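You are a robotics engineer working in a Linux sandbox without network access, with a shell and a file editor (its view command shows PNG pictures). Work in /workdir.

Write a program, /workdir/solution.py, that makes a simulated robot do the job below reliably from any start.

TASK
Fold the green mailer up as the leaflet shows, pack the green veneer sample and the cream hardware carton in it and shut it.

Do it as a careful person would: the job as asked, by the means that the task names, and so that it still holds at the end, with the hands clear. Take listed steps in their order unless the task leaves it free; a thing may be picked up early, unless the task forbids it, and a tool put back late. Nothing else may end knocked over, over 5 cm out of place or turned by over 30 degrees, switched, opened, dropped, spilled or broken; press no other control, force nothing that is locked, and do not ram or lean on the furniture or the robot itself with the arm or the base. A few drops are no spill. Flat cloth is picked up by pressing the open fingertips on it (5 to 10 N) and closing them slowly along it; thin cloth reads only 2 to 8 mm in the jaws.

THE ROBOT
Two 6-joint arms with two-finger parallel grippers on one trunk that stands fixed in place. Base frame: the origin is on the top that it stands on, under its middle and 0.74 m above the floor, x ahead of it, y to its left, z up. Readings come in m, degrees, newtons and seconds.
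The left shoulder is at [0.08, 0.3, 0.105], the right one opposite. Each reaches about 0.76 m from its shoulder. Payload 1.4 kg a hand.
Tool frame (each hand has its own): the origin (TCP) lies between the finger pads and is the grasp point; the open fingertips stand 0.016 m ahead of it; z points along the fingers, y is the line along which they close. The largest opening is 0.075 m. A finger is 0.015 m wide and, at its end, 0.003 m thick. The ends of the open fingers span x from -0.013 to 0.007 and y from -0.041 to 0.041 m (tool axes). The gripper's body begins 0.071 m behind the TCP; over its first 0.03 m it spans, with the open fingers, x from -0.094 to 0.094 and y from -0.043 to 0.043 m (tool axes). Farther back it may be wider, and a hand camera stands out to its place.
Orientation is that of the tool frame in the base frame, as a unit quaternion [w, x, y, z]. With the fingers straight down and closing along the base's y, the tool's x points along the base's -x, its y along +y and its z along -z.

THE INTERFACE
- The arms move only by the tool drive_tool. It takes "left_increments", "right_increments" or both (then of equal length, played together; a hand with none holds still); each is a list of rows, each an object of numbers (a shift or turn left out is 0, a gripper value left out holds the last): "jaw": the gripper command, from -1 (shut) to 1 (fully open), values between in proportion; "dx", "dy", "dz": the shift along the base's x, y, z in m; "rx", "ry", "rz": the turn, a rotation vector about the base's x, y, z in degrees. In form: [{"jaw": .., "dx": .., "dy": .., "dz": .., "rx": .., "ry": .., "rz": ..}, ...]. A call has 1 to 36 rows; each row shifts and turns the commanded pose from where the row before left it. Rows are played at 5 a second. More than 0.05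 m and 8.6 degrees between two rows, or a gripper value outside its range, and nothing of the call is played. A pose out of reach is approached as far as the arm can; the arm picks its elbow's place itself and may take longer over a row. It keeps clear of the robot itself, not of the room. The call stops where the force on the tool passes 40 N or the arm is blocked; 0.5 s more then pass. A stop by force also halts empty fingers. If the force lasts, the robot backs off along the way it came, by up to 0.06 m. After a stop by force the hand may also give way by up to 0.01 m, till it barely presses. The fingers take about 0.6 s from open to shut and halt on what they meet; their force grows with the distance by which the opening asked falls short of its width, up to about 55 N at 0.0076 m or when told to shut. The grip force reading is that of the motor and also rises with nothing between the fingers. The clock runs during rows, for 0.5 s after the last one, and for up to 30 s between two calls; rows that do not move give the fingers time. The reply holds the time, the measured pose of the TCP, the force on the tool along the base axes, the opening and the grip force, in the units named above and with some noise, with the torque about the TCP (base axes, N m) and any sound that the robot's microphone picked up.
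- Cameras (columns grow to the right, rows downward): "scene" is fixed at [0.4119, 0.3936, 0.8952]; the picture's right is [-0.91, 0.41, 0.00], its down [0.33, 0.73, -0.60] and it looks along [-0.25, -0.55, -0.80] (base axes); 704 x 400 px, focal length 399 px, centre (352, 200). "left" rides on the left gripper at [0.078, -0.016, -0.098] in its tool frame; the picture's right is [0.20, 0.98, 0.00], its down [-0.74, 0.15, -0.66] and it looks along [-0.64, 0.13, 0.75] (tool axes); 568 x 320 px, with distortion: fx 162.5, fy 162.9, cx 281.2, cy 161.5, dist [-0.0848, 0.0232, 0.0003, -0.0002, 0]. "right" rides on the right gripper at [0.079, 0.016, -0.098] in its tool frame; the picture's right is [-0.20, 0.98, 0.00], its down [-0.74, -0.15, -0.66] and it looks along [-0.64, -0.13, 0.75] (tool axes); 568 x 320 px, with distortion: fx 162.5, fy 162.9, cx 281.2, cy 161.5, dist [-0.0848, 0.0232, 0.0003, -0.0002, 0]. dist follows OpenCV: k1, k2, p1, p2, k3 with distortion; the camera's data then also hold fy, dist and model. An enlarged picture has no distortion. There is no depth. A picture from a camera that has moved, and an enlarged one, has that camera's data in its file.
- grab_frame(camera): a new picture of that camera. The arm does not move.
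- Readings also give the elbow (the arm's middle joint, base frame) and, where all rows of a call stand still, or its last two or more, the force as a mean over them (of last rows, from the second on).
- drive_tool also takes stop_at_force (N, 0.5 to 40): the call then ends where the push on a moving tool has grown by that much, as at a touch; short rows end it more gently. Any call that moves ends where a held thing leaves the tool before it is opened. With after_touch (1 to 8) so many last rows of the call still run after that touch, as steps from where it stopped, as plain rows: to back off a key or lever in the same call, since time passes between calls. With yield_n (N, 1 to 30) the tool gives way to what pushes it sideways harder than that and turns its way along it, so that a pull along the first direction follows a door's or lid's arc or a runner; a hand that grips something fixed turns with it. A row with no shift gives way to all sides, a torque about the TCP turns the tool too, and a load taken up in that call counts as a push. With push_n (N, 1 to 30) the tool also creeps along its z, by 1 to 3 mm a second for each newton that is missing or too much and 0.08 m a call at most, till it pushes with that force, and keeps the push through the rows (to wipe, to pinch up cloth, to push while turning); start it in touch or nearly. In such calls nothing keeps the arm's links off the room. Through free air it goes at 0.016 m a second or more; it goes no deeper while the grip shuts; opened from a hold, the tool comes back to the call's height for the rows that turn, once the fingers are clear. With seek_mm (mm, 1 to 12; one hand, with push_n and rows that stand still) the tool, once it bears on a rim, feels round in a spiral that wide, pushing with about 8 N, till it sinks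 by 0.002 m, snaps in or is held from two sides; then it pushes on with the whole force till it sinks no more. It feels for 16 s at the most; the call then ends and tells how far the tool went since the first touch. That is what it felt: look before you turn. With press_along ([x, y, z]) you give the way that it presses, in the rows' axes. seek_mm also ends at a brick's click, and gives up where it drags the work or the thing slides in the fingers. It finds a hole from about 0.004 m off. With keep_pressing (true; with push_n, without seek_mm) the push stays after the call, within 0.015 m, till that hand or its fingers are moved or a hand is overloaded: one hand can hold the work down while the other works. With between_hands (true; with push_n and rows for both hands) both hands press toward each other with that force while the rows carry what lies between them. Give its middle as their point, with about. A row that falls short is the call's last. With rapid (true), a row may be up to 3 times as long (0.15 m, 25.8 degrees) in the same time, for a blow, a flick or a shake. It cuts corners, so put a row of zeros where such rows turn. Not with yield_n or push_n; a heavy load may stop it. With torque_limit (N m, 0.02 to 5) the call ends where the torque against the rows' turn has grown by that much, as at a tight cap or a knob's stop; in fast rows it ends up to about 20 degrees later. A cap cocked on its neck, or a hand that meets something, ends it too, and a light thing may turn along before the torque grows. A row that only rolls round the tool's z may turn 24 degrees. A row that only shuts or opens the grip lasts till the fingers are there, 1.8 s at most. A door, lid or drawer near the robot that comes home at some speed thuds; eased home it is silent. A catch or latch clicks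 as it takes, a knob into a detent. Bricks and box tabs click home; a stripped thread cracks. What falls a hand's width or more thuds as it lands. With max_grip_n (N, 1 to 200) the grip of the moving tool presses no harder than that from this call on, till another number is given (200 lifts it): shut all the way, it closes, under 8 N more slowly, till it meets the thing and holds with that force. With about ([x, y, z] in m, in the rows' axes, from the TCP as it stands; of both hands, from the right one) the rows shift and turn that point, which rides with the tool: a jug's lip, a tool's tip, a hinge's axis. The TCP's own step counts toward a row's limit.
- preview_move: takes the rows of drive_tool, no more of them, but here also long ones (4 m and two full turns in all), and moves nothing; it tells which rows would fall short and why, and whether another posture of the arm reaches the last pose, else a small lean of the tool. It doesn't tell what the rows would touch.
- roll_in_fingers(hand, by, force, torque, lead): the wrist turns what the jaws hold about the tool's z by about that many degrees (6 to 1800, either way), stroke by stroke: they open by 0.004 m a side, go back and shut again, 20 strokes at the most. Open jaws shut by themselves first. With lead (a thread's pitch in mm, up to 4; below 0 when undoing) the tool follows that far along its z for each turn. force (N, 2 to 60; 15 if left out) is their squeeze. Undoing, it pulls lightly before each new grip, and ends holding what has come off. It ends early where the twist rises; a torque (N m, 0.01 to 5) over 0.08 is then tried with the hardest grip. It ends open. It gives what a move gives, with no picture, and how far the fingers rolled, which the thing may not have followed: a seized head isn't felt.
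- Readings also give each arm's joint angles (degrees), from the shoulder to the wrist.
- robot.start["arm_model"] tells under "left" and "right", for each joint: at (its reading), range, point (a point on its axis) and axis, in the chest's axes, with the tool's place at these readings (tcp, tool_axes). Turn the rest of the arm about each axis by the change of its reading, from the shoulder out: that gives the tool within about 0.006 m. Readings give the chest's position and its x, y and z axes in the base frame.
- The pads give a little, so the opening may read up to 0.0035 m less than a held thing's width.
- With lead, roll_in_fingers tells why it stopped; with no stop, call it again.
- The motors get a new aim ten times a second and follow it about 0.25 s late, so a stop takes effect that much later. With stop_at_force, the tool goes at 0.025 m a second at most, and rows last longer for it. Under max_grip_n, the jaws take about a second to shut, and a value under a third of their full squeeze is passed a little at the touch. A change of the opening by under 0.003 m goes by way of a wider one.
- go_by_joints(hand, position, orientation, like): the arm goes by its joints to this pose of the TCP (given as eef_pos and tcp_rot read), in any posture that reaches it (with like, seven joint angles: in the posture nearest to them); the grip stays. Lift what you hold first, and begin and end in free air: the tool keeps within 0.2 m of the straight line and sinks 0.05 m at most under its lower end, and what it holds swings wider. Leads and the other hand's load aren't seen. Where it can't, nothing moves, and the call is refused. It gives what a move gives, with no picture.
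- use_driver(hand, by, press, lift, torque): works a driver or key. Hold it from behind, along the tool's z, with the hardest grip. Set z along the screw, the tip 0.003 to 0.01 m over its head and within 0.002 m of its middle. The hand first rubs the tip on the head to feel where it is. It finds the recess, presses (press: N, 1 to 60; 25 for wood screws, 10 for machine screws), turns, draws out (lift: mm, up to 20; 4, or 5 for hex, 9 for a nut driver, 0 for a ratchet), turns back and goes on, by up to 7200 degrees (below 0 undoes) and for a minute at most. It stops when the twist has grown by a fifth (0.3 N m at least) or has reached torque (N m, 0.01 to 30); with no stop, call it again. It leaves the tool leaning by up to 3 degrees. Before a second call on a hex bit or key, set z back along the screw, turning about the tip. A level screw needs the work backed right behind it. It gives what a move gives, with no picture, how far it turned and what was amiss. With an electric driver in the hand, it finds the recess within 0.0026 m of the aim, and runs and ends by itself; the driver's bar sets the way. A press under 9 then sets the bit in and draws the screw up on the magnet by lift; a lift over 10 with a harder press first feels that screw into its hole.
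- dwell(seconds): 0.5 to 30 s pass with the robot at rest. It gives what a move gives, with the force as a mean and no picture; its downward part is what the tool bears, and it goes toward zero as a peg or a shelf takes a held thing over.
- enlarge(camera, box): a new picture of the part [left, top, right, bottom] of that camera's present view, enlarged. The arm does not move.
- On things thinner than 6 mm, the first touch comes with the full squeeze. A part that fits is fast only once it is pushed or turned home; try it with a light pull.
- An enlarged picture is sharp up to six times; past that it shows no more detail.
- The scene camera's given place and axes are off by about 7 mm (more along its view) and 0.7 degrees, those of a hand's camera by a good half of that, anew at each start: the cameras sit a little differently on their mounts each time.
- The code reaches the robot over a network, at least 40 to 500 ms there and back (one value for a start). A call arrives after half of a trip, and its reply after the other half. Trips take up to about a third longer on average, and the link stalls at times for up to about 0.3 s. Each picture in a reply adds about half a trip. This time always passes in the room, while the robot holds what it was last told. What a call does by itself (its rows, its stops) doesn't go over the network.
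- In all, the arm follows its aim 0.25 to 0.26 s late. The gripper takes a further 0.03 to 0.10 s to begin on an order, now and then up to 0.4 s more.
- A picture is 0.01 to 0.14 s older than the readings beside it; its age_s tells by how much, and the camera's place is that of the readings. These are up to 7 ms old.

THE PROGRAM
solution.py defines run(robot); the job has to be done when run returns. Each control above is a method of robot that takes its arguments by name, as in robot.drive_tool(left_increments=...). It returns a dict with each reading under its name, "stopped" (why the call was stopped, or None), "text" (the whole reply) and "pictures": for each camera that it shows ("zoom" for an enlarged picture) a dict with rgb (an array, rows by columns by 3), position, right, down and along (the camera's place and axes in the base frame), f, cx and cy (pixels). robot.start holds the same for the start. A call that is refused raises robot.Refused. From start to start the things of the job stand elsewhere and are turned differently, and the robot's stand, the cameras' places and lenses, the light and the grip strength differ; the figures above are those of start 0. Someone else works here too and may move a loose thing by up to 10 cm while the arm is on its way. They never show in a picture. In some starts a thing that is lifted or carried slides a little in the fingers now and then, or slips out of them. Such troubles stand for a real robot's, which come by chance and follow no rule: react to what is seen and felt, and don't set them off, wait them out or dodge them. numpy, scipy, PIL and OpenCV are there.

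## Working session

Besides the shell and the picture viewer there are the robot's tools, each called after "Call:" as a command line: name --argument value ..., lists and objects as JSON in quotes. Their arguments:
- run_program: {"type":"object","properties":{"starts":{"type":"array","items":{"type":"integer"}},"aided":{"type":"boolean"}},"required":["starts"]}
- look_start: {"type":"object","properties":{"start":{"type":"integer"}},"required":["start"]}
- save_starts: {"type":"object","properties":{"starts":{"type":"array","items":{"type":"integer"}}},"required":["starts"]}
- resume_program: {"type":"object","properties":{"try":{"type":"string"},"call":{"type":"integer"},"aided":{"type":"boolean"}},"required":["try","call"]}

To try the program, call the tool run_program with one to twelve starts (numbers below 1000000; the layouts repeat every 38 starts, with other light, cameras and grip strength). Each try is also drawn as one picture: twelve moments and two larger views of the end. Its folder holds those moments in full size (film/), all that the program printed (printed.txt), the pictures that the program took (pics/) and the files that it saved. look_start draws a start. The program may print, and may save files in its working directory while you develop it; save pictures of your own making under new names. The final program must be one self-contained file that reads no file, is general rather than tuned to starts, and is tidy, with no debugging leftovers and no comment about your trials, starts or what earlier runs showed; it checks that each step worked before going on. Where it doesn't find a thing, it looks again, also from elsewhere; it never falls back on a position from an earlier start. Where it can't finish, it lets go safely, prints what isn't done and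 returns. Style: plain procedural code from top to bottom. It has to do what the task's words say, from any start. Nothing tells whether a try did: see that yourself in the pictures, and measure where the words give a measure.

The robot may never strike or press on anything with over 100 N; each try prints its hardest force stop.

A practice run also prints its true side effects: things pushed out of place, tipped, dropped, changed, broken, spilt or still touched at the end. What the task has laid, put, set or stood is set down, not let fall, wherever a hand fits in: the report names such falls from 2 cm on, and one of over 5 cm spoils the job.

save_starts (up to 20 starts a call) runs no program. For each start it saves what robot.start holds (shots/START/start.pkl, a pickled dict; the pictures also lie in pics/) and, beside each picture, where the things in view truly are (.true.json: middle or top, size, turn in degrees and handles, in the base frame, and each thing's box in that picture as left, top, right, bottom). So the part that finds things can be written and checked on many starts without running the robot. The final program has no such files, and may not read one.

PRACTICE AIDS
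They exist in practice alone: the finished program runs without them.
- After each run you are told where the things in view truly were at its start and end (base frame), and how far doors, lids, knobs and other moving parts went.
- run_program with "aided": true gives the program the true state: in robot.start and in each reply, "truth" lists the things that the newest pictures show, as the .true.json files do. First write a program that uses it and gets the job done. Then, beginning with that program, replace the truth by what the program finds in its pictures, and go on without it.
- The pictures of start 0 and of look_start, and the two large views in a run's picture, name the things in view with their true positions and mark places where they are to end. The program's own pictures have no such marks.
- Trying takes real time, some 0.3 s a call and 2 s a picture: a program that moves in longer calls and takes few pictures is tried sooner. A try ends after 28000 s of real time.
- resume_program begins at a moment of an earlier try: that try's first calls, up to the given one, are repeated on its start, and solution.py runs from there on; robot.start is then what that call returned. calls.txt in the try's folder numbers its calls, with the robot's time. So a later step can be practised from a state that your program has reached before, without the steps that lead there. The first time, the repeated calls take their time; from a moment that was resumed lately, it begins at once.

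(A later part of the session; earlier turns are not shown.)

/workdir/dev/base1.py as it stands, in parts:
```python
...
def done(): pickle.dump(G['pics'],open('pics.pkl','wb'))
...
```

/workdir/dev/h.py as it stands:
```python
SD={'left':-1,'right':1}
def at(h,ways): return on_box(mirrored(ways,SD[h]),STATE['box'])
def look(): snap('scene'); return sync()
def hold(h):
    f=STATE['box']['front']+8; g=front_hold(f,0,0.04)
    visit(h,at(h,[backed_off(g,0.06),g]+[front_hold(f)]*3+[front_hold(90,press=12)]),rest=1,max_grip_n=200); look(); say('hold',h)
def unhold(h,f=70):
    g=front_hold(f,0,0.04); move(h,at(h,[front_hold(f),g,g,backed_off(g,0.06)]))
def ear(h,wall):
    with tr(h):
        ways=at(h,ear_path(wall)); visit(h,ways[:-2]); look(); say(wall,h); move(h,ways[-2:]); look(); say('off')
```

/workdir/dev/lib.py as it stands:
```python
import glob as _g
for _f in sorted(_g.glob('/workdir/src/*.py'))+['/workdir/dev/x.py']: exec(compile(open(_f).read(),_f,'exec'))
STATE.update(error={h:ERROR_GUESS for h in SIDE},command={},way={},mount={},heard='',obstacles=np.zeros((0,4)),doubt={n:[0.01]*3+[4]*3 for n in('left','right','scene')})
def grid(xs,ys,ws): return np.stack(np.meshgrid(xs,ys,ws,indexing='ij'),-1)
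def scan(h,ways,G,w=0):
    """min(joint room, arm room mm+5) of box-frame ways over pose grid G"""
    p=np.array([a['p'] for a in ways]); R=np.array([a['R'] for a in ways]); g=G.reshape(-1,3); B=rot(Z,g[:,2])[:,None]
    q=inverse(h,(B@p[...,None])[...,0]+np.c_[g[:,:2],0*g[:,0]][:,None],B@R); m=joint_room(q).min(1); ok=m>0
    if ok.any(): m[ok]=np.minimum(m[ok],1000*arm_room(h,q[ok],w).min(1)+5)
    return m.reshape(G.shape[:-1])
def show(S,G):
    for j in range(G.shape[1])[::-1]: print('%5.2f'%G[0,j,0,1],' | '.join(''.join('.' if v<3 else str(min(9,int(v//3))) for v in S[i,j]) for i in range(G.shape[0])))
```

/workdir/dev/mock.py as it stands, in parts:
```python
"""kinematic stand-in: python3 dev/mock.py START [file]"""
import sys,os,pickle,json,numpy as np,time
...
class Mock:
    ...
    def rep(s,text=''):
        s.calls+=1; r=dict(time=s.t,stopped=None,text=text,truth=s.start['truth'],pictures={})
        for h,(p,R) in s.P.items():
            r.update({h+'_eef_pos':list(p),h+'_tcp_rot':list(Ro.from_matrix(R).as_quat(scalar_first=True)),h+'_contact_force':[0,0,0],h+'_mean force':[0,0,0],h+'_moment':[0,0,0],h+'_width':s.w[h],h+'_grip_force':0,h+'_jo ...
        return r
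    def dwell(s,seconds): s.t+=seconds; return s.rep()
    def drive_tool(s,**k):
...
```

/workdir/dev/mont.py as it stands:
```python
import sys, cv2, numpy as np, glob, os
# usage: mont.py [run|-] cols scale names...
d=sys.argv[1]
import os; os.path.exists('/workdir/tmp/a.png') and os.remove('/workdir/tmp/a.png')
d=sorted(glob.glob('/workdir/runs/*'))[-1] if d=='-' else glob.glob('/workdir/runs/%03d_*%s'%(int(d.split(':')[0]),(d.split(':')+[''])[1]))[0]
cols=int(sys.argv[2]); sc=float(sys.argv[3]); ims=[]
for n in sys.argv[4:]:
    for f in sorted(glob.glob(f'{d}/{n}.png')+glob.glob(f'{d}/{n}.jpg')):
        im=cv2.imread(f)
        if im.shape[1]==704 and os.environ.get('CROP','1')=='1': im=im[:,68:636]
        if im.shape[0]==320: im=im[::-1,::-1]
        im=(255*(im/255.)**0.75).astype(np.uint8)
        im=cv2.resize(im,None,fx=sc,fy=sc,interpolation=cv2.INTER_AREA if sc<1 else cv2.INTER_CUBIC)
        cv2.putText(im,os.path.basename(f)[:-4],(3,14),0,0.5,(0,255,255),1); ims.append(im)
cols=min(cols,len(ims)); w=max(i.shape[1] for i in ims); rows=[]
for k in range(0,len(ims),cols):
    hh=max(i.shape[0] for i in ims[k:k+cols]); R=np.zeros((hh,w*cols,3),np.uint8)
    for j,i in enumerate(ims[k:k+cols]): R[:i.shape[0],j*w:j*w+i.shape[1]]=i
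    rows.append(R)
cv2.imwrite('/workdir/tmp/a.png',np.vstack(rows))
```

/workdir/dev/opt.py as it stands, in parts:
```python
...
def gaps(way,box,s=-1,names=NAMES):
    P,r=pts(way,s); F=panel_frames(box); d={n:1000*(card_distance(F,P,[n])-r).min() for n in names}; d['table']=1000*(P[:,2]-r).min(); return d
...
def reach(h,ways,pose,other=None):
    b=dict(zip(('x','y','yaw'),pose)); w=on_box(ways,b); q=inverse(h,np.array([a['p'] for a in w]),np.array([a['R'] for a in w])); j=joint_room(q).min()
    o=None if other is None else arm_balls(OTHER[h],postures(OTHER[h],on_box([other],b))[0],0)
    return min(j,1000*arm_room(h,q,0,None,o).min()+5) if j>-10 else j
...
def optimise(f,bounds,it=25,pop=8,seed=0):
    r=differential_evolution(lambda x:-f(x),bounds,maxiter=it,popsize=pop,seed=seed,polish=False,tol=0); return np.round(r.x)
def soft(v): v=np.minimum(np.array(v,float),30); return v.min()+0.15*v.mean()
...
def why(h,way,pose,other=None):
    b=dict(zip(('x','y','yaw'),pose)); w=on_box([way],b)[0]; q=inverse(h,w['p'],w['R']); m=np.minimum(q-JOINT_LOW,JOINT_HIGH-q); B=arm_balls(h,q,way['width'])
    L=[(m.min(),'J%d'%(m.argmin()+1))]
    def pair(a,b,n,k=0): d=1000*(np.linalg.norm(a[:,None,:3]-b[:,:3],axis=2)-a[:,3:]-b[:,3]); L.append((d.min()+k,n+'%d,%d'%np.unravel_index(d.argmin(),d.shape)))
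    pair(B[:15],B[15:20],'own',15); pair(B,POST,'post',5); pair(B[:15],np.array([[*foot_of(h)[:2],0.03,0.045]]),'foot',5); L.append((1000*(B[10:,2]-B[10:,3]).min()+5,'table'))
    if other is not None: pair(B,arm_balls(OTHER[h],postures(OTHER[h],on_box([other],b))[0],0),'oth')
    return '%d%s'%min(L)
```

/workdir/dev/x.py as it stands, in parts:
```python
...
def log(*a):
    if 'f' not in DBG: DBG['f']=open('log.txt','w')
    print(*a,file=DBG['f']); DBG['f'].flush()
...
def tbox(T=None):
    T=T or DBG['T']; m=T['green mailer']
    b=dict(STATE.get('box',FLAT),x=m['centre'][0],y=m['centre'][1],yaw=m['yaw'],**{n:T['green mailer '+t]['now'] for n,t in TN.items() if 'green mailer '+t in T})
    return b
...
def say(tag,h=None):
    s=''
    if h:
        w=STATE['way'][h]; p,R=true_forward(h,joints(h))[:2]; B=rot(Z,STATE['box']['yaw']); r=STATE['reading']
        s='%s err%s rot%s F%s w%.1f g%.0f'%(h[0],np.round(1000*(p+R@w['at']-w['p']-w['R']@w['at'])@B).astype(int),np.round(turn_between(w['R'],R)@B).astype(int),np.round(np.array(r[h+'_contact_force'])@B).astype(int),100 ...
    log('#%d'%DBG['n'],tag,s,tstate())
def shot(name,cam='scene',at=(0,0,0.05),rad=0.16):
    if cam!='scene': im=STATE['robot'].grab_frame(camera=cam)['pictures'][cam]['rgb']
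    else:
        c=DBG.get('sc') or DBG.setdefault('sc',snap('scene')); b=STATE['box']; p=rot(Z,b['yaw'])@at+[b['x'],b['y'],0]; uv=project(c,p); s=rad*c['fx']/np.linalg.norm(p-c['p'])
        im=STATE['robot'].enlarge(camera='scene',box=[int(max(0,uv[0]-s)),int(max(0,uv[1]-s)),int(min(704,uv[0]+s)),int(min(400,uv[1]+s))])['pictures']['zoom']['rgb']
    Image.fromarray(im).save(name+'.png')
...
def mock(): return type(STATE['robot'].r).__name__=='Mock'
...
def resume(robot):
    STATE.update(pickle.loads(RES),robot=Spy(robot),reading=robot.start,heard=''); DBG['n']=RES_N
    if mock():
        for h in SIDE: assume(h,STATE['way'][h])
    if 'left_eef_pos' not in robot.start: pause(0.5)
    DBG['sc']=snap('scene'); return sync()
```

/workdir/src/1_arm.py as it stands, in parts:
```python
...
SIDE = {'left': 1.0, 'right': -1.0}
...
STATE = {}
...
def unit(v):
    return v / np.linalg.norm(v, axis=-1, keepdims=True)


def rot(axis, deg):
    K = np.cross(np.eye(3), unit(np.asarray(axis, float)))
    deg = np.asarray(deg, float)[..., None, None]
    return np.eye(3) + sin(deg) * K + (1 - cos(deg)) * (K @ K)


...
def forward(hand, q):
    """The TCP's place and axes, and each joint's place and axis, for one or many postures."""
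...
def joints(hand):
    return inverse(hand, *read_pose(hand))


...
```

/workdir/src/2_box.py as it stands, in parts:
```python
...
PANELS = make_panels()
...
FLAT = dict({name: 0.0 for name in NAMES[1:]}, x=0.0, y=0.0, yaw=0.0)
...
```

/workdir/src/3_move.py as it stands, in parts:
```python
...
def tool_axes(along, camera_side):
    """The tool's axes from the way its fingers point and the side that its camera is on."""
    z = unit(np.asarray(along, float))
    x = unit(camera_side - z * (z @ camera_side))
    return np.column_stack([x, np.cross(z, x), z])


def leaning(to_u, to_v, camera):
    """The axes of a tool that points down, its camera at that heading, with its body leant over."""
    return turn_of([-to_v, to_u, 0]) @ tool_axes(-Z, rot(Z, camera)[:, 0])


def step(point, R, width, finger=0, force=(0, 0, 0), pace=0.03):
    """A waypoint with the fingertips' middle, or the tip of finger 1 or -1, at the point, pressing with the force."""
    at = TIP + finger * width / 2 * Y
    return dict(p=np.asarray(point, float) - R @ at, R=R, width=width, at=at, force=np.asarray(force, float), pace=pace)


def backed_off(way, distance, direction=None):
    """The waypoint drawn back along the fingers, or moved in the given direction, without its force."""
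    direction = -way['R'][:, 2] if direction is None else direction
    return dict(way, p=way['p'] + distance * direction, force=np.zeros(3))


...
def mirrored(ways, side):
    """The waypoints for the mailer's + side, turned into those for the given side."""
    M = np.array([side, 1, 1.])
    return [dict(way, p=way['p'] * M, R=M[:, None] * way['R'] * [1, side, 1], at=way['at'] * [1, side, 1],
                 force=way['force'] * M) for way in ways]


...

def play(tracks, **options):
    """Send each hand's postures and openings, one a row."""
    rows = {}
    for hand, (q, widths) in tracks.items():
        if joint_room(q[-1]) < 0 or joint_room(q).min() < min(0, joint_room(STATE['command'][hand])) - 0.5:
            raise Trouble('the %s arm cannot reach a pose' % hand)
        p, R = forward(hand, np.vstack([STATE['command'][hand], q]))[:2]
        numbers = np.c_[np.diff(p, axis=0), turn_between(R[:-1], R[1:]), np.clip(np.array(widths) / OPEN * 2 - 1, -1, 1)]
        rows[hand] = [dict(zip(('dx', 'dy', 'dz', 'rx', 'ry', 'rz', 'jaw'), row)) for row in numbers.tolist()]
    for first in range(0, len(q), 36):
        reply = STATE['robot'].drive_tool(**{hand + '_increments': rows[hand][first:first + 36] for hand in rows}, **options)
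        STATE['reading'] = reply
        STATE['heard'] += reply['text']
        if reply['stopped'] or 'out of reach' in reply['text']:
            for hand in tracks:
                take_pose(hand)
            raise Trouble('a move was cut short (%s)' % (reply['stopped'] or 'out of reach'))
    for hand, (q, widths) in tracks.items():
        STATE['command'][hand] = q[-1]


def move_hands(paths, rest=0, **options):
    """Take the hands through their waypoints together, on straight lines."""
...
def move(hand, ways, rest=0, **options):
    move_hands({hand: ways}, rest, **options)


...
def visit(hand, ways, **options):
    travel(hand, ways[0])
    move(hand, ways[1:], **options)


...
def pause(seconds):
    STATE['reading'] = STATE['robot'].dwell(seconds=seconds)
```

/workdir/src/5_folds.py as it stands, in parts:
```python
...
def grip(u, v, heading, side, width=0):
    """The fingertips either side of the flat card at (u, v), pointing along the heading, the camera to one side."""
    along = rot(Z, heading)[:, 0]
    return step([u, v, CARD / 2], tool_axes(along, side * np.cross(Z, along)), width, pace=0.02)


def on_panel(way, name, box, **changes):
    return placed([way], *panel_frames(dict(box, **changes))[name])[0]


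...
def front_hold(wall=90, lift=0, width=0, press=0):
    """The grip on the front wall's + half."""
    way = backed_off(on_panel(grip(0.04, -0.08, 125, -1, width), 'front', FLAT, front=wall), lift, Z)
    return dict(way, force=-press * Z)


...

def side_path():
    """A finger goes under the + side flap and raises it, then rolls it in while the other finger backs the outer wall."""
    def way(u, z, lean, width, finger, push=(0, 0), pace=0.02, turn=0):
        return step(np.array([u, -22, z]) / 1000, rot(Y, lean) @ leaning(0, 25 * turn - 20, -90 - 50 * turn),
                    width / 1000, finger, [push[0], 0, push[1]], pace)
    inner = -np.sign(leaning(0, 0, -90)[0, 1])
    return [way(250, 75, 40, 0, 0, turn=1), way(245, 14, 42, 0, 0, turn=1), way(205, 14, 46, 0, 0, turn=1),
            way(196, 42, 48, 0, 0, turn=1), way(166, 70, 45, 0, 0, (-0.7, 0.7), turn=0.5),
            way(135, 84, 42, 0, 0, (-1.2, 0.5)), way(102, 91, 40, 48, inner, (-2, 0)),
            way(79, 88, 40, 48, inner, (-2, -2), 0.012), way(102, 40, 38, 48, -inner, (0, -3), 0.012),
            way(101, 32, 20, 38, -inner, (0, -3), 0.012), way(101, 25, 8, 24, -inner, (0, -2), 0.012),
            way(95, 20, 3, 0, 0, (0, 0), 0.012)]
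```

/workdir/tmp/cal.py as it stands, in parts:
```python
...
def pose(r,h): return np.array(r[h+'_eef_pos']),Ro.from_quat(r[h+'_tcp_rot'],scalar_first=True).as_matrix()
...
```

Call:
resume_program --try "031_start26" --call 100 --aided true

```text
start 26: the program ran to its end; ended at 300 s after 30 calls; force stops 1, the hardest at 40 N; side effects: sample box front is still touched; picture: runs/032_start26/film.png
truly, at the start (base frame, m): green mailer middle [0.246, -0.018, 0.002], turned 49.0 degrees; green veneer sample middle [0.312, -0.277, 0.008], turned -155.0 degrees; green mailer inside top [0.243, -0.016, 0.003], turned 49.0 degrees; cream hardware carton middle [0.254, 0.339, 0.009], turned 5.0 degrees; green mailer right inner wall middle [0.373, 0.131, 0.002], turned to 0.0 degrees (shut 90.0, open 0.0); green mailer right wall top middle [0.352, 0.105, 0.002], turned to 0.0 degrees (shut 90.0, open 0.0); green mailer left front ear middle [0.233, -0.165, 0.002], turned to -0.0 degrees (shut 90.0, open 0.0); green mailer right back ear middle [0.259, 0.128, 0.002], turned to 0.0 degrees (shut 90.0, open 0.0); green mailer right outer wall middle [0.33, 0.08, 0.002], turned to -0.0 degrees (shut 90.0, open 0.0); green mailer front wall middle [0.312, -0.075, 0.002], turned to 0.0 degrees (shut 90.0, open 0.0); green mailer right lid wing middle [0.186, 0.177, 0.002], turned to 0.0 degrees (shut 90.0, open 0.0); green mailer right front ear middle [0.389, 0.017, 0.002], turned to -0.0 degrees (shut 90.0, open 0.0); green mailer left outer wall middle [0.162, -0.116, 0.002], turned to -0.0 degrees (shut 90.0, open 0.0); green mailer left wall top middle [0.14, -0.142, 0.002], turned to 0.0 degrees (shut 90.0, open 0.0); green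 mailer left inner wall middle [0.118, -0.167, 0.002], turned to 0.0 degrees (shut 90.0, open 0.0); green mailer back wall middle [0.18, 0.038, 0.002], turned to -0.0 degrees (shut 90.0, open 0.0)
truly, at the end (base frame, m): green mailer middle [0.238, -0.011, 0.025], turned -93.0 degrees; green veneer sample middle [0.312, -0.277, 0.008], turned -155.0 degrees; green mailer inside top [0.242, -0.011, 0.025], turned -93.0 degrees; cream hardware carton middle [0.254, 0.339, 0.009], turned 5.0 degrees; green mailer right inner wall middle [0.231, -0.207, 0.022], turned to 0.8 degrees (shut 90.0, open 0.0); green mailer front wall middle [0.167, -0.01, 0.069], turned to 33.8 degrees (shut 90.0, open 0.0); green mailer left front ear middle [0.19, 0.095, 0.085], turned to 63.1 degrees (shut 90.0, open 0.0); green mailer right wall top middle [0.231, -0.174, 0.021], turned to 1.0 degrees (shut 90.0, open 0.0); green mailer left outer wall middle [0.243, 0.118, 0.03], turned to 0.1 degrees (shut 90.0, open 0.0); green mailer right outer wall middle [0.232, -0.14, 0.021], turned to 2.2 degrees (shut 90.0, open 0.0); green mailer left wall top middle [0.245, 0.152, 0.032], turned to -0.0 degrees (shut 90.0, open 0.0); green mailer left back ear middle [0.308, 0.094, 0.044], turned to 57.8 degrees (shut 90.0, open 0.0); green mailer right front ear middle [0.18, -0.117, 0.077], turned to 62.3 degrees (shut 90.0, open 0.0); green mailer right back ear middle [0.299, -0.123, 0.035], turned to 56.7 degrees (shut 90.0, open 0.0); green mailer back wall middle [0.316, -0.014, 0.023], turned to 53.2 degrees (shut 90.0, open 0.0); green mailer left inner wall middle [0.246, 0.185, 0.033], turned to -0.0 degrees (shut 90.0, open 0.0)
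truly, parts that move: green mailer right inner wall turns from 90 (shut) to 0 (open) degrees: 0 at the start, -0.1 to 0.8 on the way, 0.8 at the end; green mailer right wall top turns from 90 (shut) to 0 (open) degrees: 0 at the start, -0.1 to 1 on the way, 1 at the end; green mailer left front ear turns from 90 (shut) to 0 (open) degrees: -0 at the start, -0.5 to 122.5 on the way, 63.1 at the end; green mailer right back ear turns from 90 (shut) to 0 (open) degrees: 0 at the start, 0 to 111.9 on the way, 56.7 at the end; green mailer right outer wall turns from 90 (shut) to 0 (open) degrees: -0 at the start, -0 to 2.2 on the way, 2.2 at the end; green mailer front wall turns from 90 (shut) to 0 (open) degrees: 0 at the start, 0 to 89.7 on the way, 33.8 at the end; green mailer right lid wing turns from 90 (shut) to 0 (open) degrees: 0 at the start, -0.5 to 0.1 on the way, -0.5 at the end; green mailer right front ear turns from 90 (shut) to 0 (open) degrees: -0 at the start, -0.3 to 121.7 on the way, 62.3 at the end
```

```bash
cd /workdir && ./lg; python3 dev/mont.py - 4 0.5 'a*' 'c*' 'd0[6-9]*' 'd1*'
```

```text
== 032_start26
#104 hold r err[2 0 -2] rot[0 0 0] F[-1 0 14] w2.0 g60 M241,-19,-92 F=90 B=55 be+=12 fe-=63 be-=11 w-=26
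#107 back l err[-3 7 -7] rot[2 3 0] F[0 0 0] w0.0 g46 M241,-19,-92 be-=114
#109 off M241,-19,-92 be-=58
#115 hold l err[-3 -2 -9] rot[2 0 -1] F[-1 -2 12] w2.0 g60 M242,-19,-93 F=88 B=53
#118 front r err[0 -4 -2] rot[-1 0 1] F[1 0 1] w0.0 g42 M244,-18,-92 fe+=122
#120 off M244,-18,-92 fe+=62
#123 back r err[3 7 -1] rot[1 0 0] F[2 1 1] w0.0 g42 M244,-18,-92 be+=112
#125 off M244,-18,-92 be+=57
#129 lift l err[-4 2 -14] rot[2 1 -1] F[0 0 0] w2.0 g60 M238,-14,-93 tilt20 F=34
 ! 130 stopped in row 2 (right hand): the force on the tool passed its limit at 40 N 
',rad=.25); say('down',
 File "solution.py", line 364, in move
 move_hands({hand: ways}, rest, **options)
 File "solution.py", line 358, in move_hands
 play({hand: (postures(hand, ways), [way['width'] for way in ways]) for hand, ways in fine.items()}, **options)
 File "solution.py", line 862, in play
 _play(tracks,**o)
 File "solution.py", line 342, in play
 raise Trouble('a move was cut short (%s)' % (reply['stopped'] or 'out of reach'))
<run_path>.Trouble: a move was cut short (stopped in row 2 (right hand): the force on the tool passed its limit at 40 N (the readings are fr
```

View /workdir/tmp/a.png

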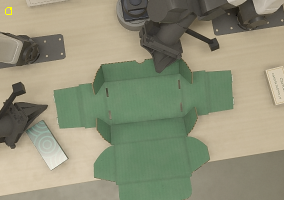

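```bash
cd /workdir; ls runs/032_start26; tail -3 runs/032_start26/calls.txt | cut -c1-600; cat > tmp/t3.py <<'EOF'
exec(open('/workdir/dev/lib.py').read()); import sys
np.set_printoptions(precision=1)
for d in sys.argv[1:]:
    S=pickle.load(open(d+'/states.pkl','rb')); P=pickle.load(open(d+'/pics.pkl','rb')); old={}
    for n,cam,pic,r,T in P:
        st=pickle.loads(S[n]); STATE['reading']=r
        for h in SIDE:
            c=st['command'][h]
            if h in old and abs(c-old[h]).max()>0.1 and not st['way'][h]['force'].any(): print(n,h[0],np.round(c).astype(int),joints(h)-c)
            old[h]=c
EOF
python3 tmp/t3.py runs/032_start26 runs/023_start26 | head -24
```

```text
a.png
calls.txt
film
film.png
log.txt
pics
pics.pkl
printed.txt
solution.py
states.pkl
128 298.4 s drive_tool
129 298.6 s enlarge
130 300.0 s drive_tool
109 l [ -1  -5 135  42  43  31] [ 0.9  1.6 -0.2 -1.   2.  -1.5]
112 r [-10 -20 103  70  90   0] [-0.  -0.1 -0.1 -0.4 -0.2 -0.5]
120 r [ 35 -32 131  61  73 -55] [-0.8  0.   0.7 -0.3 -0.4 -1.2]
125 r [-10  -4 134  50  43  18] [-0.1  0.7  0.1 -0.3  0.2 -0.3]
129 l [ 88 -24 143  16 117 -23] [ 0.2  0.7  3.3 -3.7  0.7 -1.9]
129 r [-27  11 136  60  59  10] [-0.2  0.5 -0.6 -0.   0.1 -0.3]Traceback (most recent call last):
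  File "/workdir/tmp/t3.py", line 4, in <module>
    S=pickle.load(open(d+'/states.pkl','rb')); P=pickle.load(open(d+'/pics.pkl','rb')); old={}
                  ~~~~^^^^^^^^^^^^^^^^^^^^^^
FileNotFoundError: [Errno 2] No such file or directory: 'runs/023_start26/states.pkl'
```

```bash
cd /workdir && python3 - <<'EOF'
s=open('src/5_folds.py').read()
s=s.replace("np.array([u, -22, z]) / 1000, rot(Y, lean) @ leaning(0, 25 * turn - 20, -90 - 50 * turn)","np.array([u, -22 - 10 * turn, z]) / 1000, rot(Y, lean) @ leaning(0, 20 * turn - 20, -90 - 85 * turn)")
s=s.replace("way(250, 75, 40, 0, 0, turn=1), way(245, 14, 42, 0, 0, turn=1), way(205, 14, 46, 0, 0, turn=1)","way(245, 70, 35, 0, 0, turn=1), way(242, 20, 35, 0, 0, turn=1), way(202, 20, 37, 0, 0, turn=1)")
s=s.replace("way(196, 42, 48, 0, 0, turn=1), way(166, 70, 45, 0, 0, (-0.7, 0.7), turn=0.5)","way(192, 42, 45, 0, 0, turn=1), way(164, 70, 48, 0, 0, (-0.7, 0.7), turn=0.8)")
s=s.replace("way(135, 84, 42, 0, 0, (-1.2, 0.5)), way(102, 91, 40, 48, inner, (-2, 0))","way(135, 84, 45, 0, 0, (-1.2, 0.5), turn=0.4), way(108, 91, 40, 0, 0, (-2, 0)), way(102, 91, 40, 48, inner, (-2, 0))")
open('src/5_folds.py','w').write(s)
s=open('src/3_move.py').read()
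s=s.replace("def play(",'''def settle(hand):
    """Command the hand's pose outright, so that the next shifts start from a known pose."""
    p, R = forward(hand, STATE['command'][hand])[:2]
    x, y, z, w = Rotation.from_matrix(R).as_quat()
    STATE['reading'] = STATE['robot'].go_by_joints(hand=hand, position=p.tolist(), orientation=[w, x, y, z],
                                                   like=np.insert(STATE['command'][hand], 2, 0).tolist())


def play(''',1)
open('src/3_move.py','w').write(s)
s=open('dev/mock.py').read()
s=s.replace("    def dwell(","    def go_by_joints(s,hand,position,orientation,like): s.P[hand]=(np.array(position),Ro.from_quat(orientation,scalar_first=True).as_matrix()); return s.rep()\n    def dwell(")
open('dev/mock.py','w').write(s)
EOF
cat > tmp/t2.py <<'EOF'
exec(open('/workdir/dev/opt.py').read())
hold=mirrored([front_hold()],-1)[0]
for P in (A,(.26,0,-75)): print(P,*[why('right',w,P,hold) for w in side_path()])
for w in side_path(): print({k:round(v) for k,v in gaps(w,dict(FLAT,front=90,back=70,**{'wing+':15}),names=['front','back','lid','wing+']).items() if v<15},end='')
EOF
python3 tmp/t2.py
cat > dev/x4.py <<'EOF'
def main(robot):
    resume(robot); h='right'; unhold('left'); say('a','left'); settle('left'); say('b','left'); settle(h); look(); hold('left')
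    ways=at(h,side_path()); visit(h,ways[:2]); down=STATE['way']['left']
    move('left',[backed_off(down,0.07,Z)],rest=2); shot('a',rad=.25); say('lift','left')
    move(h,ways[2:3]); shot('b',h); move_hands({h:ways[3:5],'left':[backed_off(down,0.035,Z),backed_off(down,0,Z)]}); move('left',[down]); shot('c',rad=.25); say('down',h)
    for i in range(5,len(ways)):
        move(h,[ways[i]],rest=2*(i==12)); shot('d%02d'%i,at=(0.06,0,0.05),rad=.1); say(i,h)
    shot('e',h)
EOF
./rs 32 125; ./mo 26 dev/res.py dev/h.py dev/x4.py
```

```text
(0.24, 0, -90) 16J4 28J3 23J3 25J3 25J3 24J3 27J3 24J3 24J3 22J3 33J3 32oth26,26 20oth26,26
(0.26, 0, -75) 15J4 26J4 31J4 25J4 27J4 40J4 41J3 39J3 37J3 35J3 41J3 45table 43oth26,26
{}{}{}{}{}{}{}{}{}{}{}{'front': 10}{'front': 8}mock: sim 32 s, 21 calls, cpu 1.8 s
```

Call:
resume_program --try "032_start26" --call 125 --aided true

```text
start 26: the program ran to its end; ended at 332 s after 34 calls; force stops 0; side effects: sample box front is still touched; sample box right front ear is still touched; picture: runs/033_start26/film.png
truly, at the start (base frame, m): green mailer middle [0.246, -0.018, 0.002], turned 49.0 degrees; green veneer sample middle [0.312, -0.277, 0.008], turned -155.0 degrees; green mailer inside top [0.243, -0.016, 0.003], turned 49.0 degrees; cream hardware carton middle [0.254, 0.339, 0.009], turned 5.0 degrees; green mailer right inner wall middle [0.373, 0.131, 0.002], turned to 0.0 degrees (shut 90.0, open 0.0); green mailer right wall top middle [0.352, 0.105, 0.002], turned to 0.0 degrees (shut 90.0, open 0.0); green mailer left front ear middle [0.233, -0.165, 0.002], turned to -0.0 degrees (shut 90.0, open 0.0); green mailer right back ear middle [0.259, 0.128, 0.002], turned to 0.0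 degrees (shut 90.0, open 0.0); green mailer right outer wall middle [0.33, 0.08, 0.002], turned to -0.0 degrees (shut 90.0, open 0.0); green mailer front wall middle [0.312, -0.075, 0.002], turned to 0.0 degrees (shut 90.0, open 0.0); green mailer right lid wing middle [0.186, 0.177, 0.002], turned to 0.0 degrees (shut 90.0, open 0.0); green mailer right front ear middle [0.389, 0.017, 0.002], turned to -0.0 degrees (shut 90.0, open 0.0); green mailer left outer wall middle [0.162, -0.116, 0.002], turned to -0.0 degrees (shut 90.0, open 0.0); green mailer left wall top middle [0.14, -0.142, 0.002], turned to 0.0 degrees (shut 90.0, open 0.0); green mailer left inner wall middle [0.118, -0.167, 0.002], turned to 0.0 degrees (shut 90.0, open 0.0); green mailer back wall middle [0.18, 0.038, 0.002], turned to -0.0 degrees (shut 90.0, open 0.0)
truly, at the end (base frame, m): green mailer middle [0.25, -0.018, 0.002], turned -92.0 degrees; green veneer sample middle [0.312, -0.277, 0.008], turned -155.0 degrees; green mailer inside top [0.254, -0.018, 0.003], turned -92.0 degrees; cream hardware carton middle [0.254, 0.339, 0.009], turned 5.0 degrees; green mailer right front ear middle [0.215, -0.112, 0.031], turned to 89.0 degrees (shut 90.0, open 0.0); green mailer front wall middle [0.193, -0.016, 0.032], turned to 88.1 degrees (shut 90.0, open 0.0); green mailer right outer wall middle [0.246, -0.147, 0.006], turned to 7.5 degrees (shut 90.0, open 0.0); green mailer left front ear middle [0.219, 0.089, 0.031], turned to 63.0 degrees (shut 90.0, open 0.0); green mailer right wall top middle [0.245, -0.179, 0.012], turned to 38.0 degrees (shut 90.0, open 0.0); green mailer right back ear middle [0.305, -0.128, 0.037], turned to 56.6 degrees (shut 90.0, open 0.0); green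 mailer right inner wall middle [0.245, -0.202, 0.036], turned to -0.2 degrees (shut 90.0, open 0.0); green mailer left outer wall middle [0.255, 0.111, 0.002], turned to 0.7 degrees (shut 90.0, open 0.0); green mailer left back ear middle [0.312, 0.089, 0.038], turned to 57.7 degrees (shut 90.0, open 0.0); green mailer left wall top middle [0.256, 0.145, 0.002], turned to -0.0 degrees (shut 90.0, open 0.0); green mailer back wall middle [0.326, -0.02, 0.026], turned to 51.7 degrees (shut 90.0, open 0.0); green mailer left inner wall middle [0.257, 0.178, 0.003], turned to -0.0 degrees (shut 90.0, open 0.0)
truly, parts that move: green mailer right inner wall turns from 90 (shut) to 0 (open) degrees: 0 at the start, -0.2 to 12.3 on the way, -0.2 at the end; green mailer right wall top turns from 90 (shut) to 0 (open) degrees: 0 at the start, 0 to 67.1 on the way, 38 at the end; green mailer left front ear turns from 90 (shut) to 0 (open) degrees: -0 at the start, -0 to 63.2 on the way, 63 at the end; green mailer right back ear turns from 90 (shut) to 0 (open) degrees: 0 at the start, 0 to 111.9 on the way, 56.6 at the end; green mailer right outer wall turns from 90 (shut) to 0 (open) degrees: -0 at the start, -0 to 17 on the way, 7.5 at the end; green mailer front wall turns from 90 (shut) to 0 (open) degrees: 0 at the start, 0 to 89.8 on the way, 88.1 at the end; green mailer right lid wing turns from 90 (shut) to 0 (open) degrees: 0 at the start, -0.5 to 0 on the way, -0.5 at the end; green mailer right front ear turns from 90 (shut) to 0 (open) degrees: -0 at the start, -0.3 to 121.7 on the way, 89 at the end
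```

```bash
cd /workdir && ./lg; python3 dev/mont.py - 4 0.5 'c*' 'd0[5789]*' 'd1*'
```

```text
== 033_start26
#127 a l err[-2 3 -11] rot[3 0 -1] F[1 1 0] w39.9 g0 M245,-20,-92 F=60 B=54 fe+=62 be+=57 fe-=63 be-=58 w-=26
#128 b l err[-1 0 -1] rot[0 0 0] F[-1 0 0] w39.9 g0 M245,-20,-92 
#133 hold l err[-1 -3 0] rot[-1 0 0] F[-1 -1 11] w2.0 g59 M244,-20,-92 F=90
#137 lift l err[0 -1 -2] rot[0 0 0] F[-1 0 0] w2.0 g60 M235,-16,-92 tilt35 F=55 B=52
#142 down r err[2 4 -2] rot[1 -1 0] F[1 1 -1] w0.0 g42 M250,-17,-92 F=88 o+=9 t+=67 i+=12 fe+=60
#144 5 r err[-3 0 4] rot[0 1 0] F[1 1 -1] w0.0 g42 M250,-17,-92 o+=8 t+=38 i+=-0
#146 6 r err[-6 -2 2] rot[0 2 1] F[0 0 -1] w0.0 g42 M250,-17,-92 
#148 7 r err[-5 0 5] rot[0 2 0] F[0 1 0] w48.5 g0 M250,-17,-92 
#150 8 r err[1 -4 -4] rot[-1 0 0] F[1 1 1] w48.5 g0 M250,-17,-92 
#152 9 r err[10 -8 -11] rot[-2 -3 0] F[1 0 0] w48.5 g0 M250,-17,-92 
#154 10 r err[10 -8 -9] rot[-2 -2 0] F[0 0 -1] w38.4 g0 M250,-17,-92 
#156 11 r err[5 -5 -4] rot[-1 -1 1] F[1 0 0] w23.6 g0 M250,-17,-92 fe+=68
#158 12 r err[-2 -2 1] rot[0 0 0] F[-5 -1 2] w2.7 g60 M250,-18,-92 fe+=89
```

View /workdir/tmp/a.png

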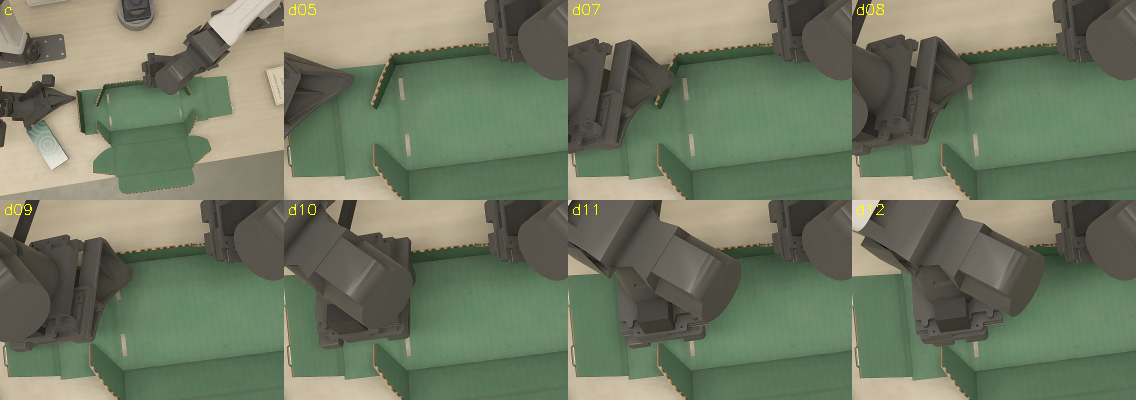

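```bash
cd /workdir
python3 - <<'EOF'
s=open('src/5_folds.py').read()
s=s.replace("""    return dict(way, force=-press * Z)
""","""    return dict(way, force=-press * Z, at=(PANELS['front']['hinge'] + 0.04 * X - way['p']) @ way['R'])
""")
open('src/5_folds.py','w').write(s)
EOF
cat > dev/x4.py <<'EOF'
def main(robot):
    resume(robot); h='right'
    ways=at(h,side_path()); visit(h,ways[:2]); H=lambda *a,**k:at('left',[front_hold(*a,**k)])
    move('left',H(90,0.07),rest=1)
    move(h,ways[2:3]); move_hands({h:ways[3:4]*2,'left':H(65,0.025)+H(54)}); move('left',H(54,press=8)); look(); say('down','left'); ways=at(h,side_path())
    for i in range(4,len(ways)):
        move(h,[ways[i]],rest=2*(i==12)); shot('d%02d'%i,at=(0.06,0,0.05),rad=.1); say(i,h)
        if i==6: move('left',H(90,press=10)); look(); say('up','left')
    shot('e',h)
EOF
./rs 33 133; ./mo 26 dev/res.py dev/h.py dev/x4.py
```

```text
mock: sim 28 s, 18 calls, cpu 1.7 s
```

Call:
resume_program --try "033_start26" --call 133 --aided true

```text
start 26: the program ran to its end; ended at 337 s after 29 calls; force stops 0; side effects: sample box front is still touched; sample box right side is still touched; sample box right inner is still touched; picture: runs/034_start26/film.png
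truly, at the start (base frame, m): green mailer middle [0.246, -0.018, 0.002], turned 49.0 degrees; green veneer sample middle [0.312, -0.277, 0.008], turned -155.0 degrees; green mailer inside top [0.243, -0.016, 0.003], turned 49.0 degrees; cream hardware carton middle [0.254, 0.339, 0.009], turned 5.0 degrees; green mailer right inner wall middle [0.373, 0.131, 0.002], turned to 0.0 degrees (shut 90.0, open 0.0); green mailer right wall top middle [0.352, 0.105, 0.002], turned to 0.0 degrees (shut 90.0, open 0.0); green mailer left front ear middle [0.233, -0.165, 0.002], turned to -0.0 degrees (shut 90.0, open 0.0); green mailer right back ear middle [0.259, 0.128, 0.002], turned to 0.0 degrees (shut 90.0, open 0.0); green mailer right outer wall middle [0.33, 0.08, 0.002], turned to -0.0 degrees (shut 90.0, open 0.0); green mailer front wall middle [0.312, -0.075, 0.002], turned to 0.0 degrees (shut 90.0, open 0.0); green mailer right lid wing middle [0.186, 0.177, 0.002], turned to 0.0 degrees (shut 90.0, open 0.0); green mailer right front ear middle [0.389, 0.017, 0.002], turned to -0.0 degrees (shut 90.0, open 0.0); green mailer left outer wall middle [0.162, -0.116, 0.002], turned to -0.0 degrees (shut 90.0, open 0.0); green mailer left wall top middle [0.14, -0.142, 0.002], turned to 0.0 degrees (shut 90.0, open 0.0); green mailer left inner wall middle [0.118, -0.167, 0.002], turned to 0.0 degrees (shut 90.0, open 0.0); green mailer back wall middle [0.18, 0.038, 0.002], turned to -0.0 degrees (shut 90.0, open 0.0)
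truly, at the end (base frame, m): green mailer middle [0.244, -0.021, 0.002], turned -92.0 degrees; green veneer sample middle [0.312, -0.277, 0.008], turned -155.0 degrees; green mailer inside top [0.248, -0.021, 0.003], turned -92.0 degrees; cream hardware carton middle [0.254, 0.339, 0.009], turned 5.0 degrees; green mailer right wall top middle [0.24, -0.118, 0.066], turned to 2.3 degrees (shut 90.0, open 0.0); green mailer right inner wall middle [0.241, -0.089, 0.062], turned to 101.6 degrees (shut 90.0, open 0.0); green mailer right front ear middle [0.208, -0.114, 0.031], turned to 90.0 degrees (shut 90.0, open 0.0); green mailer front wall middle [0.187, -0.019, 0.032], turned to 89.4 degrees (shut 90.0, open 0.0); green mailer right outer wall middle [0.24, -0.119, 0.032], turned to 90.4 degrees (shut 90.0, open 0.0); green mailer left front ear middle [0.213, 0.087, 0.031], turned to 63.0 degrees (shut 90.0, open 0.0); green mailer right back ear middle [0.293, -0.118, 0.04], turned to 90.0 degrees (shut 90.0, open 0.0); green mailer left outer wall middle [0.249, 0.108, 0.002], turned to 0.5 degrees (shut 90.0, open 0.0); green mailer left back ear middle [0.304, 0.085, 0.038], turned to 57.7 degrees (shut 90.0, open 0.0); green mailer left wall top middle [0.25, 0.142, 0.002], turned to -0.0 degrees (shut 90.0, open 0.0); green mailer back wall middle [0.318, -0.024, 0.026], turned to 54.2 degrees (shut 90.0, open 0.0); green mailer right lid wing middle [0.365, -0.135, 0.096], turned to -0.5 degrees (shut 90.0, open 0.0)
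truly, parts that move: green mailer right inner wall turns from 90 (shut) to 0 (open) degrees: 0 at the start, 0 to 101.6 on the way, 101.6 at the end; green mailer right wall top turns from 90 (shut) to 0 (open) degrees: 0 at the start, 0 to 31.4 on the way, 2.3 at the end; green mailer left front ear turns from 90 (shut) to 0 (open) degrees: -0 at the start, -0 to 63.1 on the way, 63 at the end; green mailer right back ear turns from 90 (shut) to 0 (open) degrees: 0 at the start, 0 to 93.9 on the way, 90 at the end; green mailer right outer wall turns from 90 (shut) to 0 (open) degrees: -0 at the start, -0 to 90.6 on the way, 90.4 at the end; green mailer front wall turns from 90 (shut) to 0 (open) degrees: 0 at the start, 0 to 89.8 on the way, 89.4 at the end; green mailer right lid wing turns from 90 (shut) to 0 (open) degrees: 0 at the start, -0.5 to 0 on the way, -0.5 at the end; green mailer right front ear turns from 90 (shut) to 0 (open) degrees: -0 at the start, -0 to 95.6 on the way, 90 at the end
```

```bash
cd /workdir && ./lg; python3 dev/mont.py - 4 0.5 'd0[45789]*' 'd1[02]*' 'e*'
```

```text
== 034_start26
#141 down l err[3 -5 -1] rot[-1 -1 0] F[1 -1 10] w2.0 g60 M244,-21,-92 F=54 B=51 o+=21 t+=9 i+=8 fe+=62 be+=57 fe-=63 be-=58 w-=26
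#143 4 r err[1 1 -1] rot[0 0 -1] F[1 0 -1] w0.0 g42 M243,-21,-92 o+=46 t+=7 i+=6
#145 5 r err[-1 1 2] rot[0 1 0] F[2 1 0] w0.0 g42 M243,-21,-92 o+=68 fe+=75 be+=74
#147 6 r err[-2 -1 1] rot[-1 1 0] F[1 -1 0] w0.0 g42 M243,-21,-92 o+=85 fe+=86 be+=86
#149 up l err[0 -2 0] rot[0 0 0] F[-1 -2 13] w2.0 g60 M243,-21,-92 F=89 fe+=89
#151 7 r err[-6 1 8] rot[1 2 1] F[0 0 2] w48.5 g0 M243,-21,-92 o+=90 be+=91
#153 8 r err[0 0 2] rot[0 0 0] F[4 -1 4] w48.5 g0 M243,-21,-92 t+=31 i+=14 be+=94
#155 9 r err[2 1 4] rot[0 0 0] F[5 0 6] w48.5 g0 M243,-21,-92 t+=11 i+=75 be+=91
#157 10 r err[-1 2 22] rot[1 2 0] F[15 -4 23] w38.9 g3 M243,-21,-92 t+=8 i+=86 fe+=96
#159 11 r err[-7 2 34] rot[2 4 1] F[13 -5 28] w34.0 g59 M244,-21,-92 B=53 t+=2 i+=97 fe+=90
#161 12 r err[-12 2 40] rot[2 5 1] F[10 -6 29] w32.3 g49 M244,-21,-92 i+=100
```

View /workdir/tmp/a.png

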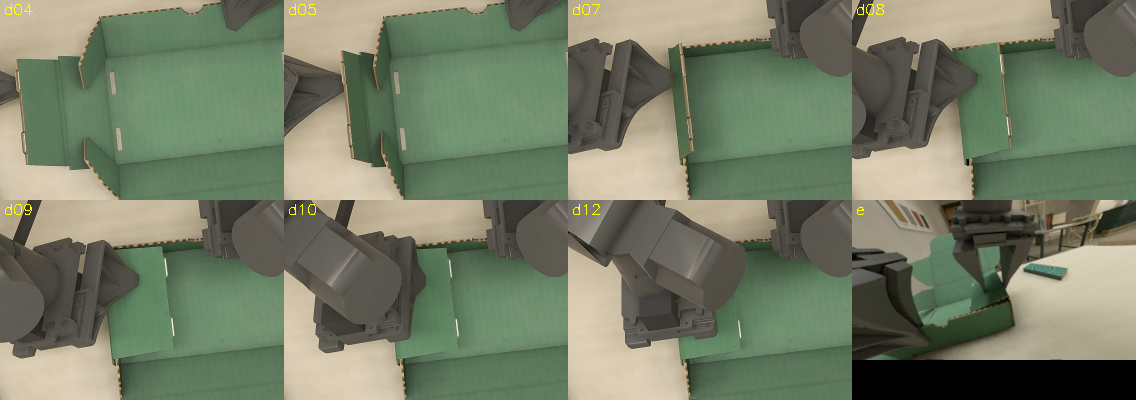

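```bash
cd /workdir
cat > tmp/o2.py <<'EOF'
exec(open('/workdir/dev/opt.py').read())
def f(x,show=False):
    u,v,lean,e=x; G=[];W=[]
    for b,fr,ee,w,back in ((55,58,58,.03,.05),(55,58,58,.03,0),(55,58,e,0,0),(88,58,e,0,0),(88,88,e,0,0)):
        box=dict(FLAT,front=fr,back=b,lid=2,**{'wing+':18,'back ear+':ee,'front ear+':62})
        way=backed_off(on_panel(grip(u/1000,v/1000,-90-lean,sd,w),'back ear+',box),back); W.append(way); G.append(gaps(way,box,names=['front','back','lid','tuck','wing+','front ear+','outer+','inner+']))
    g=min(min(d.values()) for d in G); r=[reach('right',W+[backed_off(W[3],.07,Z)],P) for P in (A,(.26,0,-75),(.26,0,-105))]
    if show: print(sd,x,'reach',np.round(r),[min((round(v),k) for k,v in d.items()) for d in G],[why('right',w,A) for w in W])
    return soft([2*g,r[0],r[1]+5,r[2]+5,2*(222-u-v)])
for sd in (1,-1): f(optimise(f,[(115,135),(72,96),(15,70),(55,110)],15),1)
EOF
python3 tmp/o2.py
```

```text
1 [124.  92.  59.  85.] reach [13. 14. 14.] [(42, 'wing+'), (7, 'wing+'), (20, 'wing+'), (7, 'front ear+'), (6, 'front ear+')] ['45table', '41J3', '45table', '13table', '13table']
-1 [131.  76.  62.  99.] reach [-48. -53. -21.] [(34, 'front ear+'), (6, 'front ear+'), (5, 'front ear+'), (-24, 'table'), (-24, 'table')] ['-48J6', '-45J6', '10J6', '0post26,2', '0post26,2']
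```

```bash
cd /workdir && cat >> src/5_folds.py <<'EOF'
def back_hold(wall, ear=85, lift=0, width=0, press=0):
    """The grip on the back wall's + ear."""
    way = backed_off(on_panel(grip(0.124, 0.09, -147, 1, width), 'back ear+', FLAT, **{'back': wall, 'back ear+': ear}), lift, Z)
    return dict(way, force=-press * Z, at=(PANELS['back']['hinge'] + 0.09 * X - way['p']) @ way['R'])


def span(first, second, lean, push=(0, 0, 0), pace=0.015):
    """The fingertips at two points (in mm), the first one pushing, with the hand leant away from its camera."""
    first, second = np.array([first, second]) / 1000
    y = unit(first - second)
    return step(first, rot(y, lean) @ tool_axes(y * y[2] - Z, np.cross(Z, y)), np.linalg.norm(first - second), 1, push, pace)


def side_path():
    def shut(tip, lean, push=(0, 0, 0)):
        return step(np.array(tip) / 1000, leaning(lean, 0, -175), 0, 0, push, 0.02)
    return [shut((245, 32, 70), 35), shut((242, 32, 20), 35), shut((202, 32, 20), 37), shut((192, 20, 42), 45),
            shut((164, 0, 70), 48, (-0.7, 0, 0.7)), shut((135, -20, 84), 45, (-1.2, 0, 0.5)),
            span((108, -28, 91), (100, -98, 68), 38, (-2, 0, 0)),
            span((84, -26, 88), (76, -95, 60), 33, (-2, 0, -2)),
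            span((72, -24, 76), (64, -91, 44), 28, (-1.5, 0, -3)),
            span((70, 6, 76), (62, -61, 44), 28, (-1.5, 1.5, -3)),
            span((67, 0, 54), (62, -61, 38), 12, (-1, 1.5, -3)),
            span((70, -12, 48), (88, -70, 38), 2, (-0.5, 0, -3)),
            span((70, -18, 48), (118, -56, 38), -10, (-0.5, 0, -3)),
            span((68, -22, 46), (104, -22, 32), -20, (0, 0, -3)),
            span((77, -22, 28), (101, -22, 25), -20, (0, 0, -2)),
            step([0.095, -0.022, 0.02], leaning(2, -20, -90), 0, pace=0.012)]


EOF
python3 - <<'EOF'
s=open('src/5_folds.py').read(); i=s.index('def side_path'); j=s.index('def back_hold'); open('tmp/old_side.py','w').write(s[i:j]); open('src/5_folds.py','w').write(s[:i]+s[j:])
EOF
cat > tmp/t2.py <<'EOF'
exec(open('/workdir/dev/opt.py').read())
hold=mirrored([back_hold(88)],-1)[0]
for P in (A,): print(P,*[why('right',w,P,hold) for w in side_path()])
for w in side_path(): print({k:round(v) for k,v in gaps(w,dict(FLAT,front=87,back=88,**{'wing+':15}),names=['front','back','lid','wing+']).items() if v<15},end='')
EOF
python3 tmp/t2.py
cat >> dev/h.py <<'EOF'
def bhold(h):
    b=STATE['box']; f,e=b['back'],b['back ear'+'+-'[h=='left']]+3; g=back_hold(f,e,0,0.03)
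    visit(h,at(h,[backed_off(g,0.06),g]+[back_hold(f,e)]*3+[back_hold(f+3,press=8)]),rest=1,max_grip_n=200); look(); say('bhold',h)
EOF
cat > dev/x4.py <<'EOF'
def main(robot):
    resume(robot); h='right'; H=lambda *a,**k:at('left',[front_hold(*a,**k)])
    def rest():
        unhold('left',62); look(); say('set'); log(tbox()['front'])
    def F(t): return at('left',[dict(on_panel(grip(0.04,-0.08,100,-1),'front',FLAT,front=t),force=-5*Z)])
    move('left',(F(122)+F(60))*6); rest(); hold('left'); move('left',F(123))
    for i in range(5): pause(30)
    look(); say('held'); rest(); pause(20); look(); log(tbox()['front'])
    bhold('left'); ways=at(h,side_path()); visit(h,ways[:2]); H=lambda *a,**k:at('left',[back_hold(*a,**k)])
    move('left',H(85,lift=0.07),rest=1); shot('a',rad=.25); say('lift','left')
    move(h,ways[2:3]); move_hands({h:ways[3:4]*2,'left':H(65,lift=0.025)+H(54)}); move('left',H(54,press=8)); look(); say('down','left'); ways=at(h,side_path())
    for i in range(4,len(ways)):
        move(h,[ways[i]],rest=2*(i==15)); shot('d%02d'%i,at=(0.03,0,0.05),rad=.13); say(i,h)
        if i==6: move('left',H(88,press=10)); look(); say('up','left')
EOF
./mo 26 dev/res.py dev/h.py dev/x4.py
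```

```text
(0.24, 0, -90) 21J4 34J4 35J3 34J3 31J3 28J3 -17J6 -29J6 -35J6 -26J6 -31J6 -7J6 26J6 32J3 41J3 30oth26,26
{}{}{}{}{}{}{}{}{}{'front': 0}{'front': 0}{'front': 8}{'wing+': 2}{'wing+': 4}{'front': 13, 'wing+': 4}{'front': 11, 'wing+': 4}mock: sim 239 s, 28 calls, cpu 0.8 s
  File "/workdir/solution.py", line 886, in play
    _play(tracks,**o)
  File "/workdir/solution.py", line 339, in play
    raise Trouble('the %s arm cannot reach a pose' % hand)
Trouble: the right arm cannot reach a pose
@ tight right row 5 of 6 [ 35. -65. 161.  44.  73. 128.] ["move(h,[ways[i]],rest=2*(i==15)); shot('d%02d'%i,a"]
```

```bash
cd /workdir && sed -i 's/(100, -98, 68), 38/(106, -98, 68), 38/; s/(76, -95, 60), 33/(84, -95, 60), 33/; s/(64, -91, 44), 28/(76, -91, 44), 28/; s/(62, -61, 44), 28/(76, -61, 44), 28/; s/(62, -61, 38), 12/(78, -61, 38), 12/; s/(88, -70, 38), 2,/(92, -68, 38), 0,/; s/(118, -56, 38), -10/(118, -56, 34), -13/' src/5_folds.py; cat > tmp/t2.py <<'EOF'
exec(open('/workdir/dev/opt.py').read())
hold=mirrored([back_hold(88),back_hold(55),back_hold(85,lift=.07)],-1)
G=grid([.21,.24,.27,.30],np.arange(-.16,.05,.04),np.arange(-105,-40,7.5))
show(np.minimum(scan('right',side_path(),G),scan('left',hold,G)),G)
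for P in ((.25,-.06,-75),): print(P,*[why('right',w,P,hold[0]) for w in side_path()])
EOF
python3 tmp/t2.py
```

```text
 0.04 .....2... | ....141.. | ....33... | ....42...
 0.00 ....22... | ....43... | ...142... | ...33....
-0.04 ....2.... | ...431... | ...42.... | ..242....
-0.08 ....1.... | ...32.... | ..431.... | .242.....
-0.12 ......... | ......... | ..21..... | .32......
-0.16 ......... | ......... | ......... | .2.......
(0.25, -0.06, -75) 8J4 18J4 23J4 16J4 13J4 15J4 29J3 24J3 21J3 25J3 0oth14,26 -17oth14,26 20oth14,26 34J3 36J3 37J3
```

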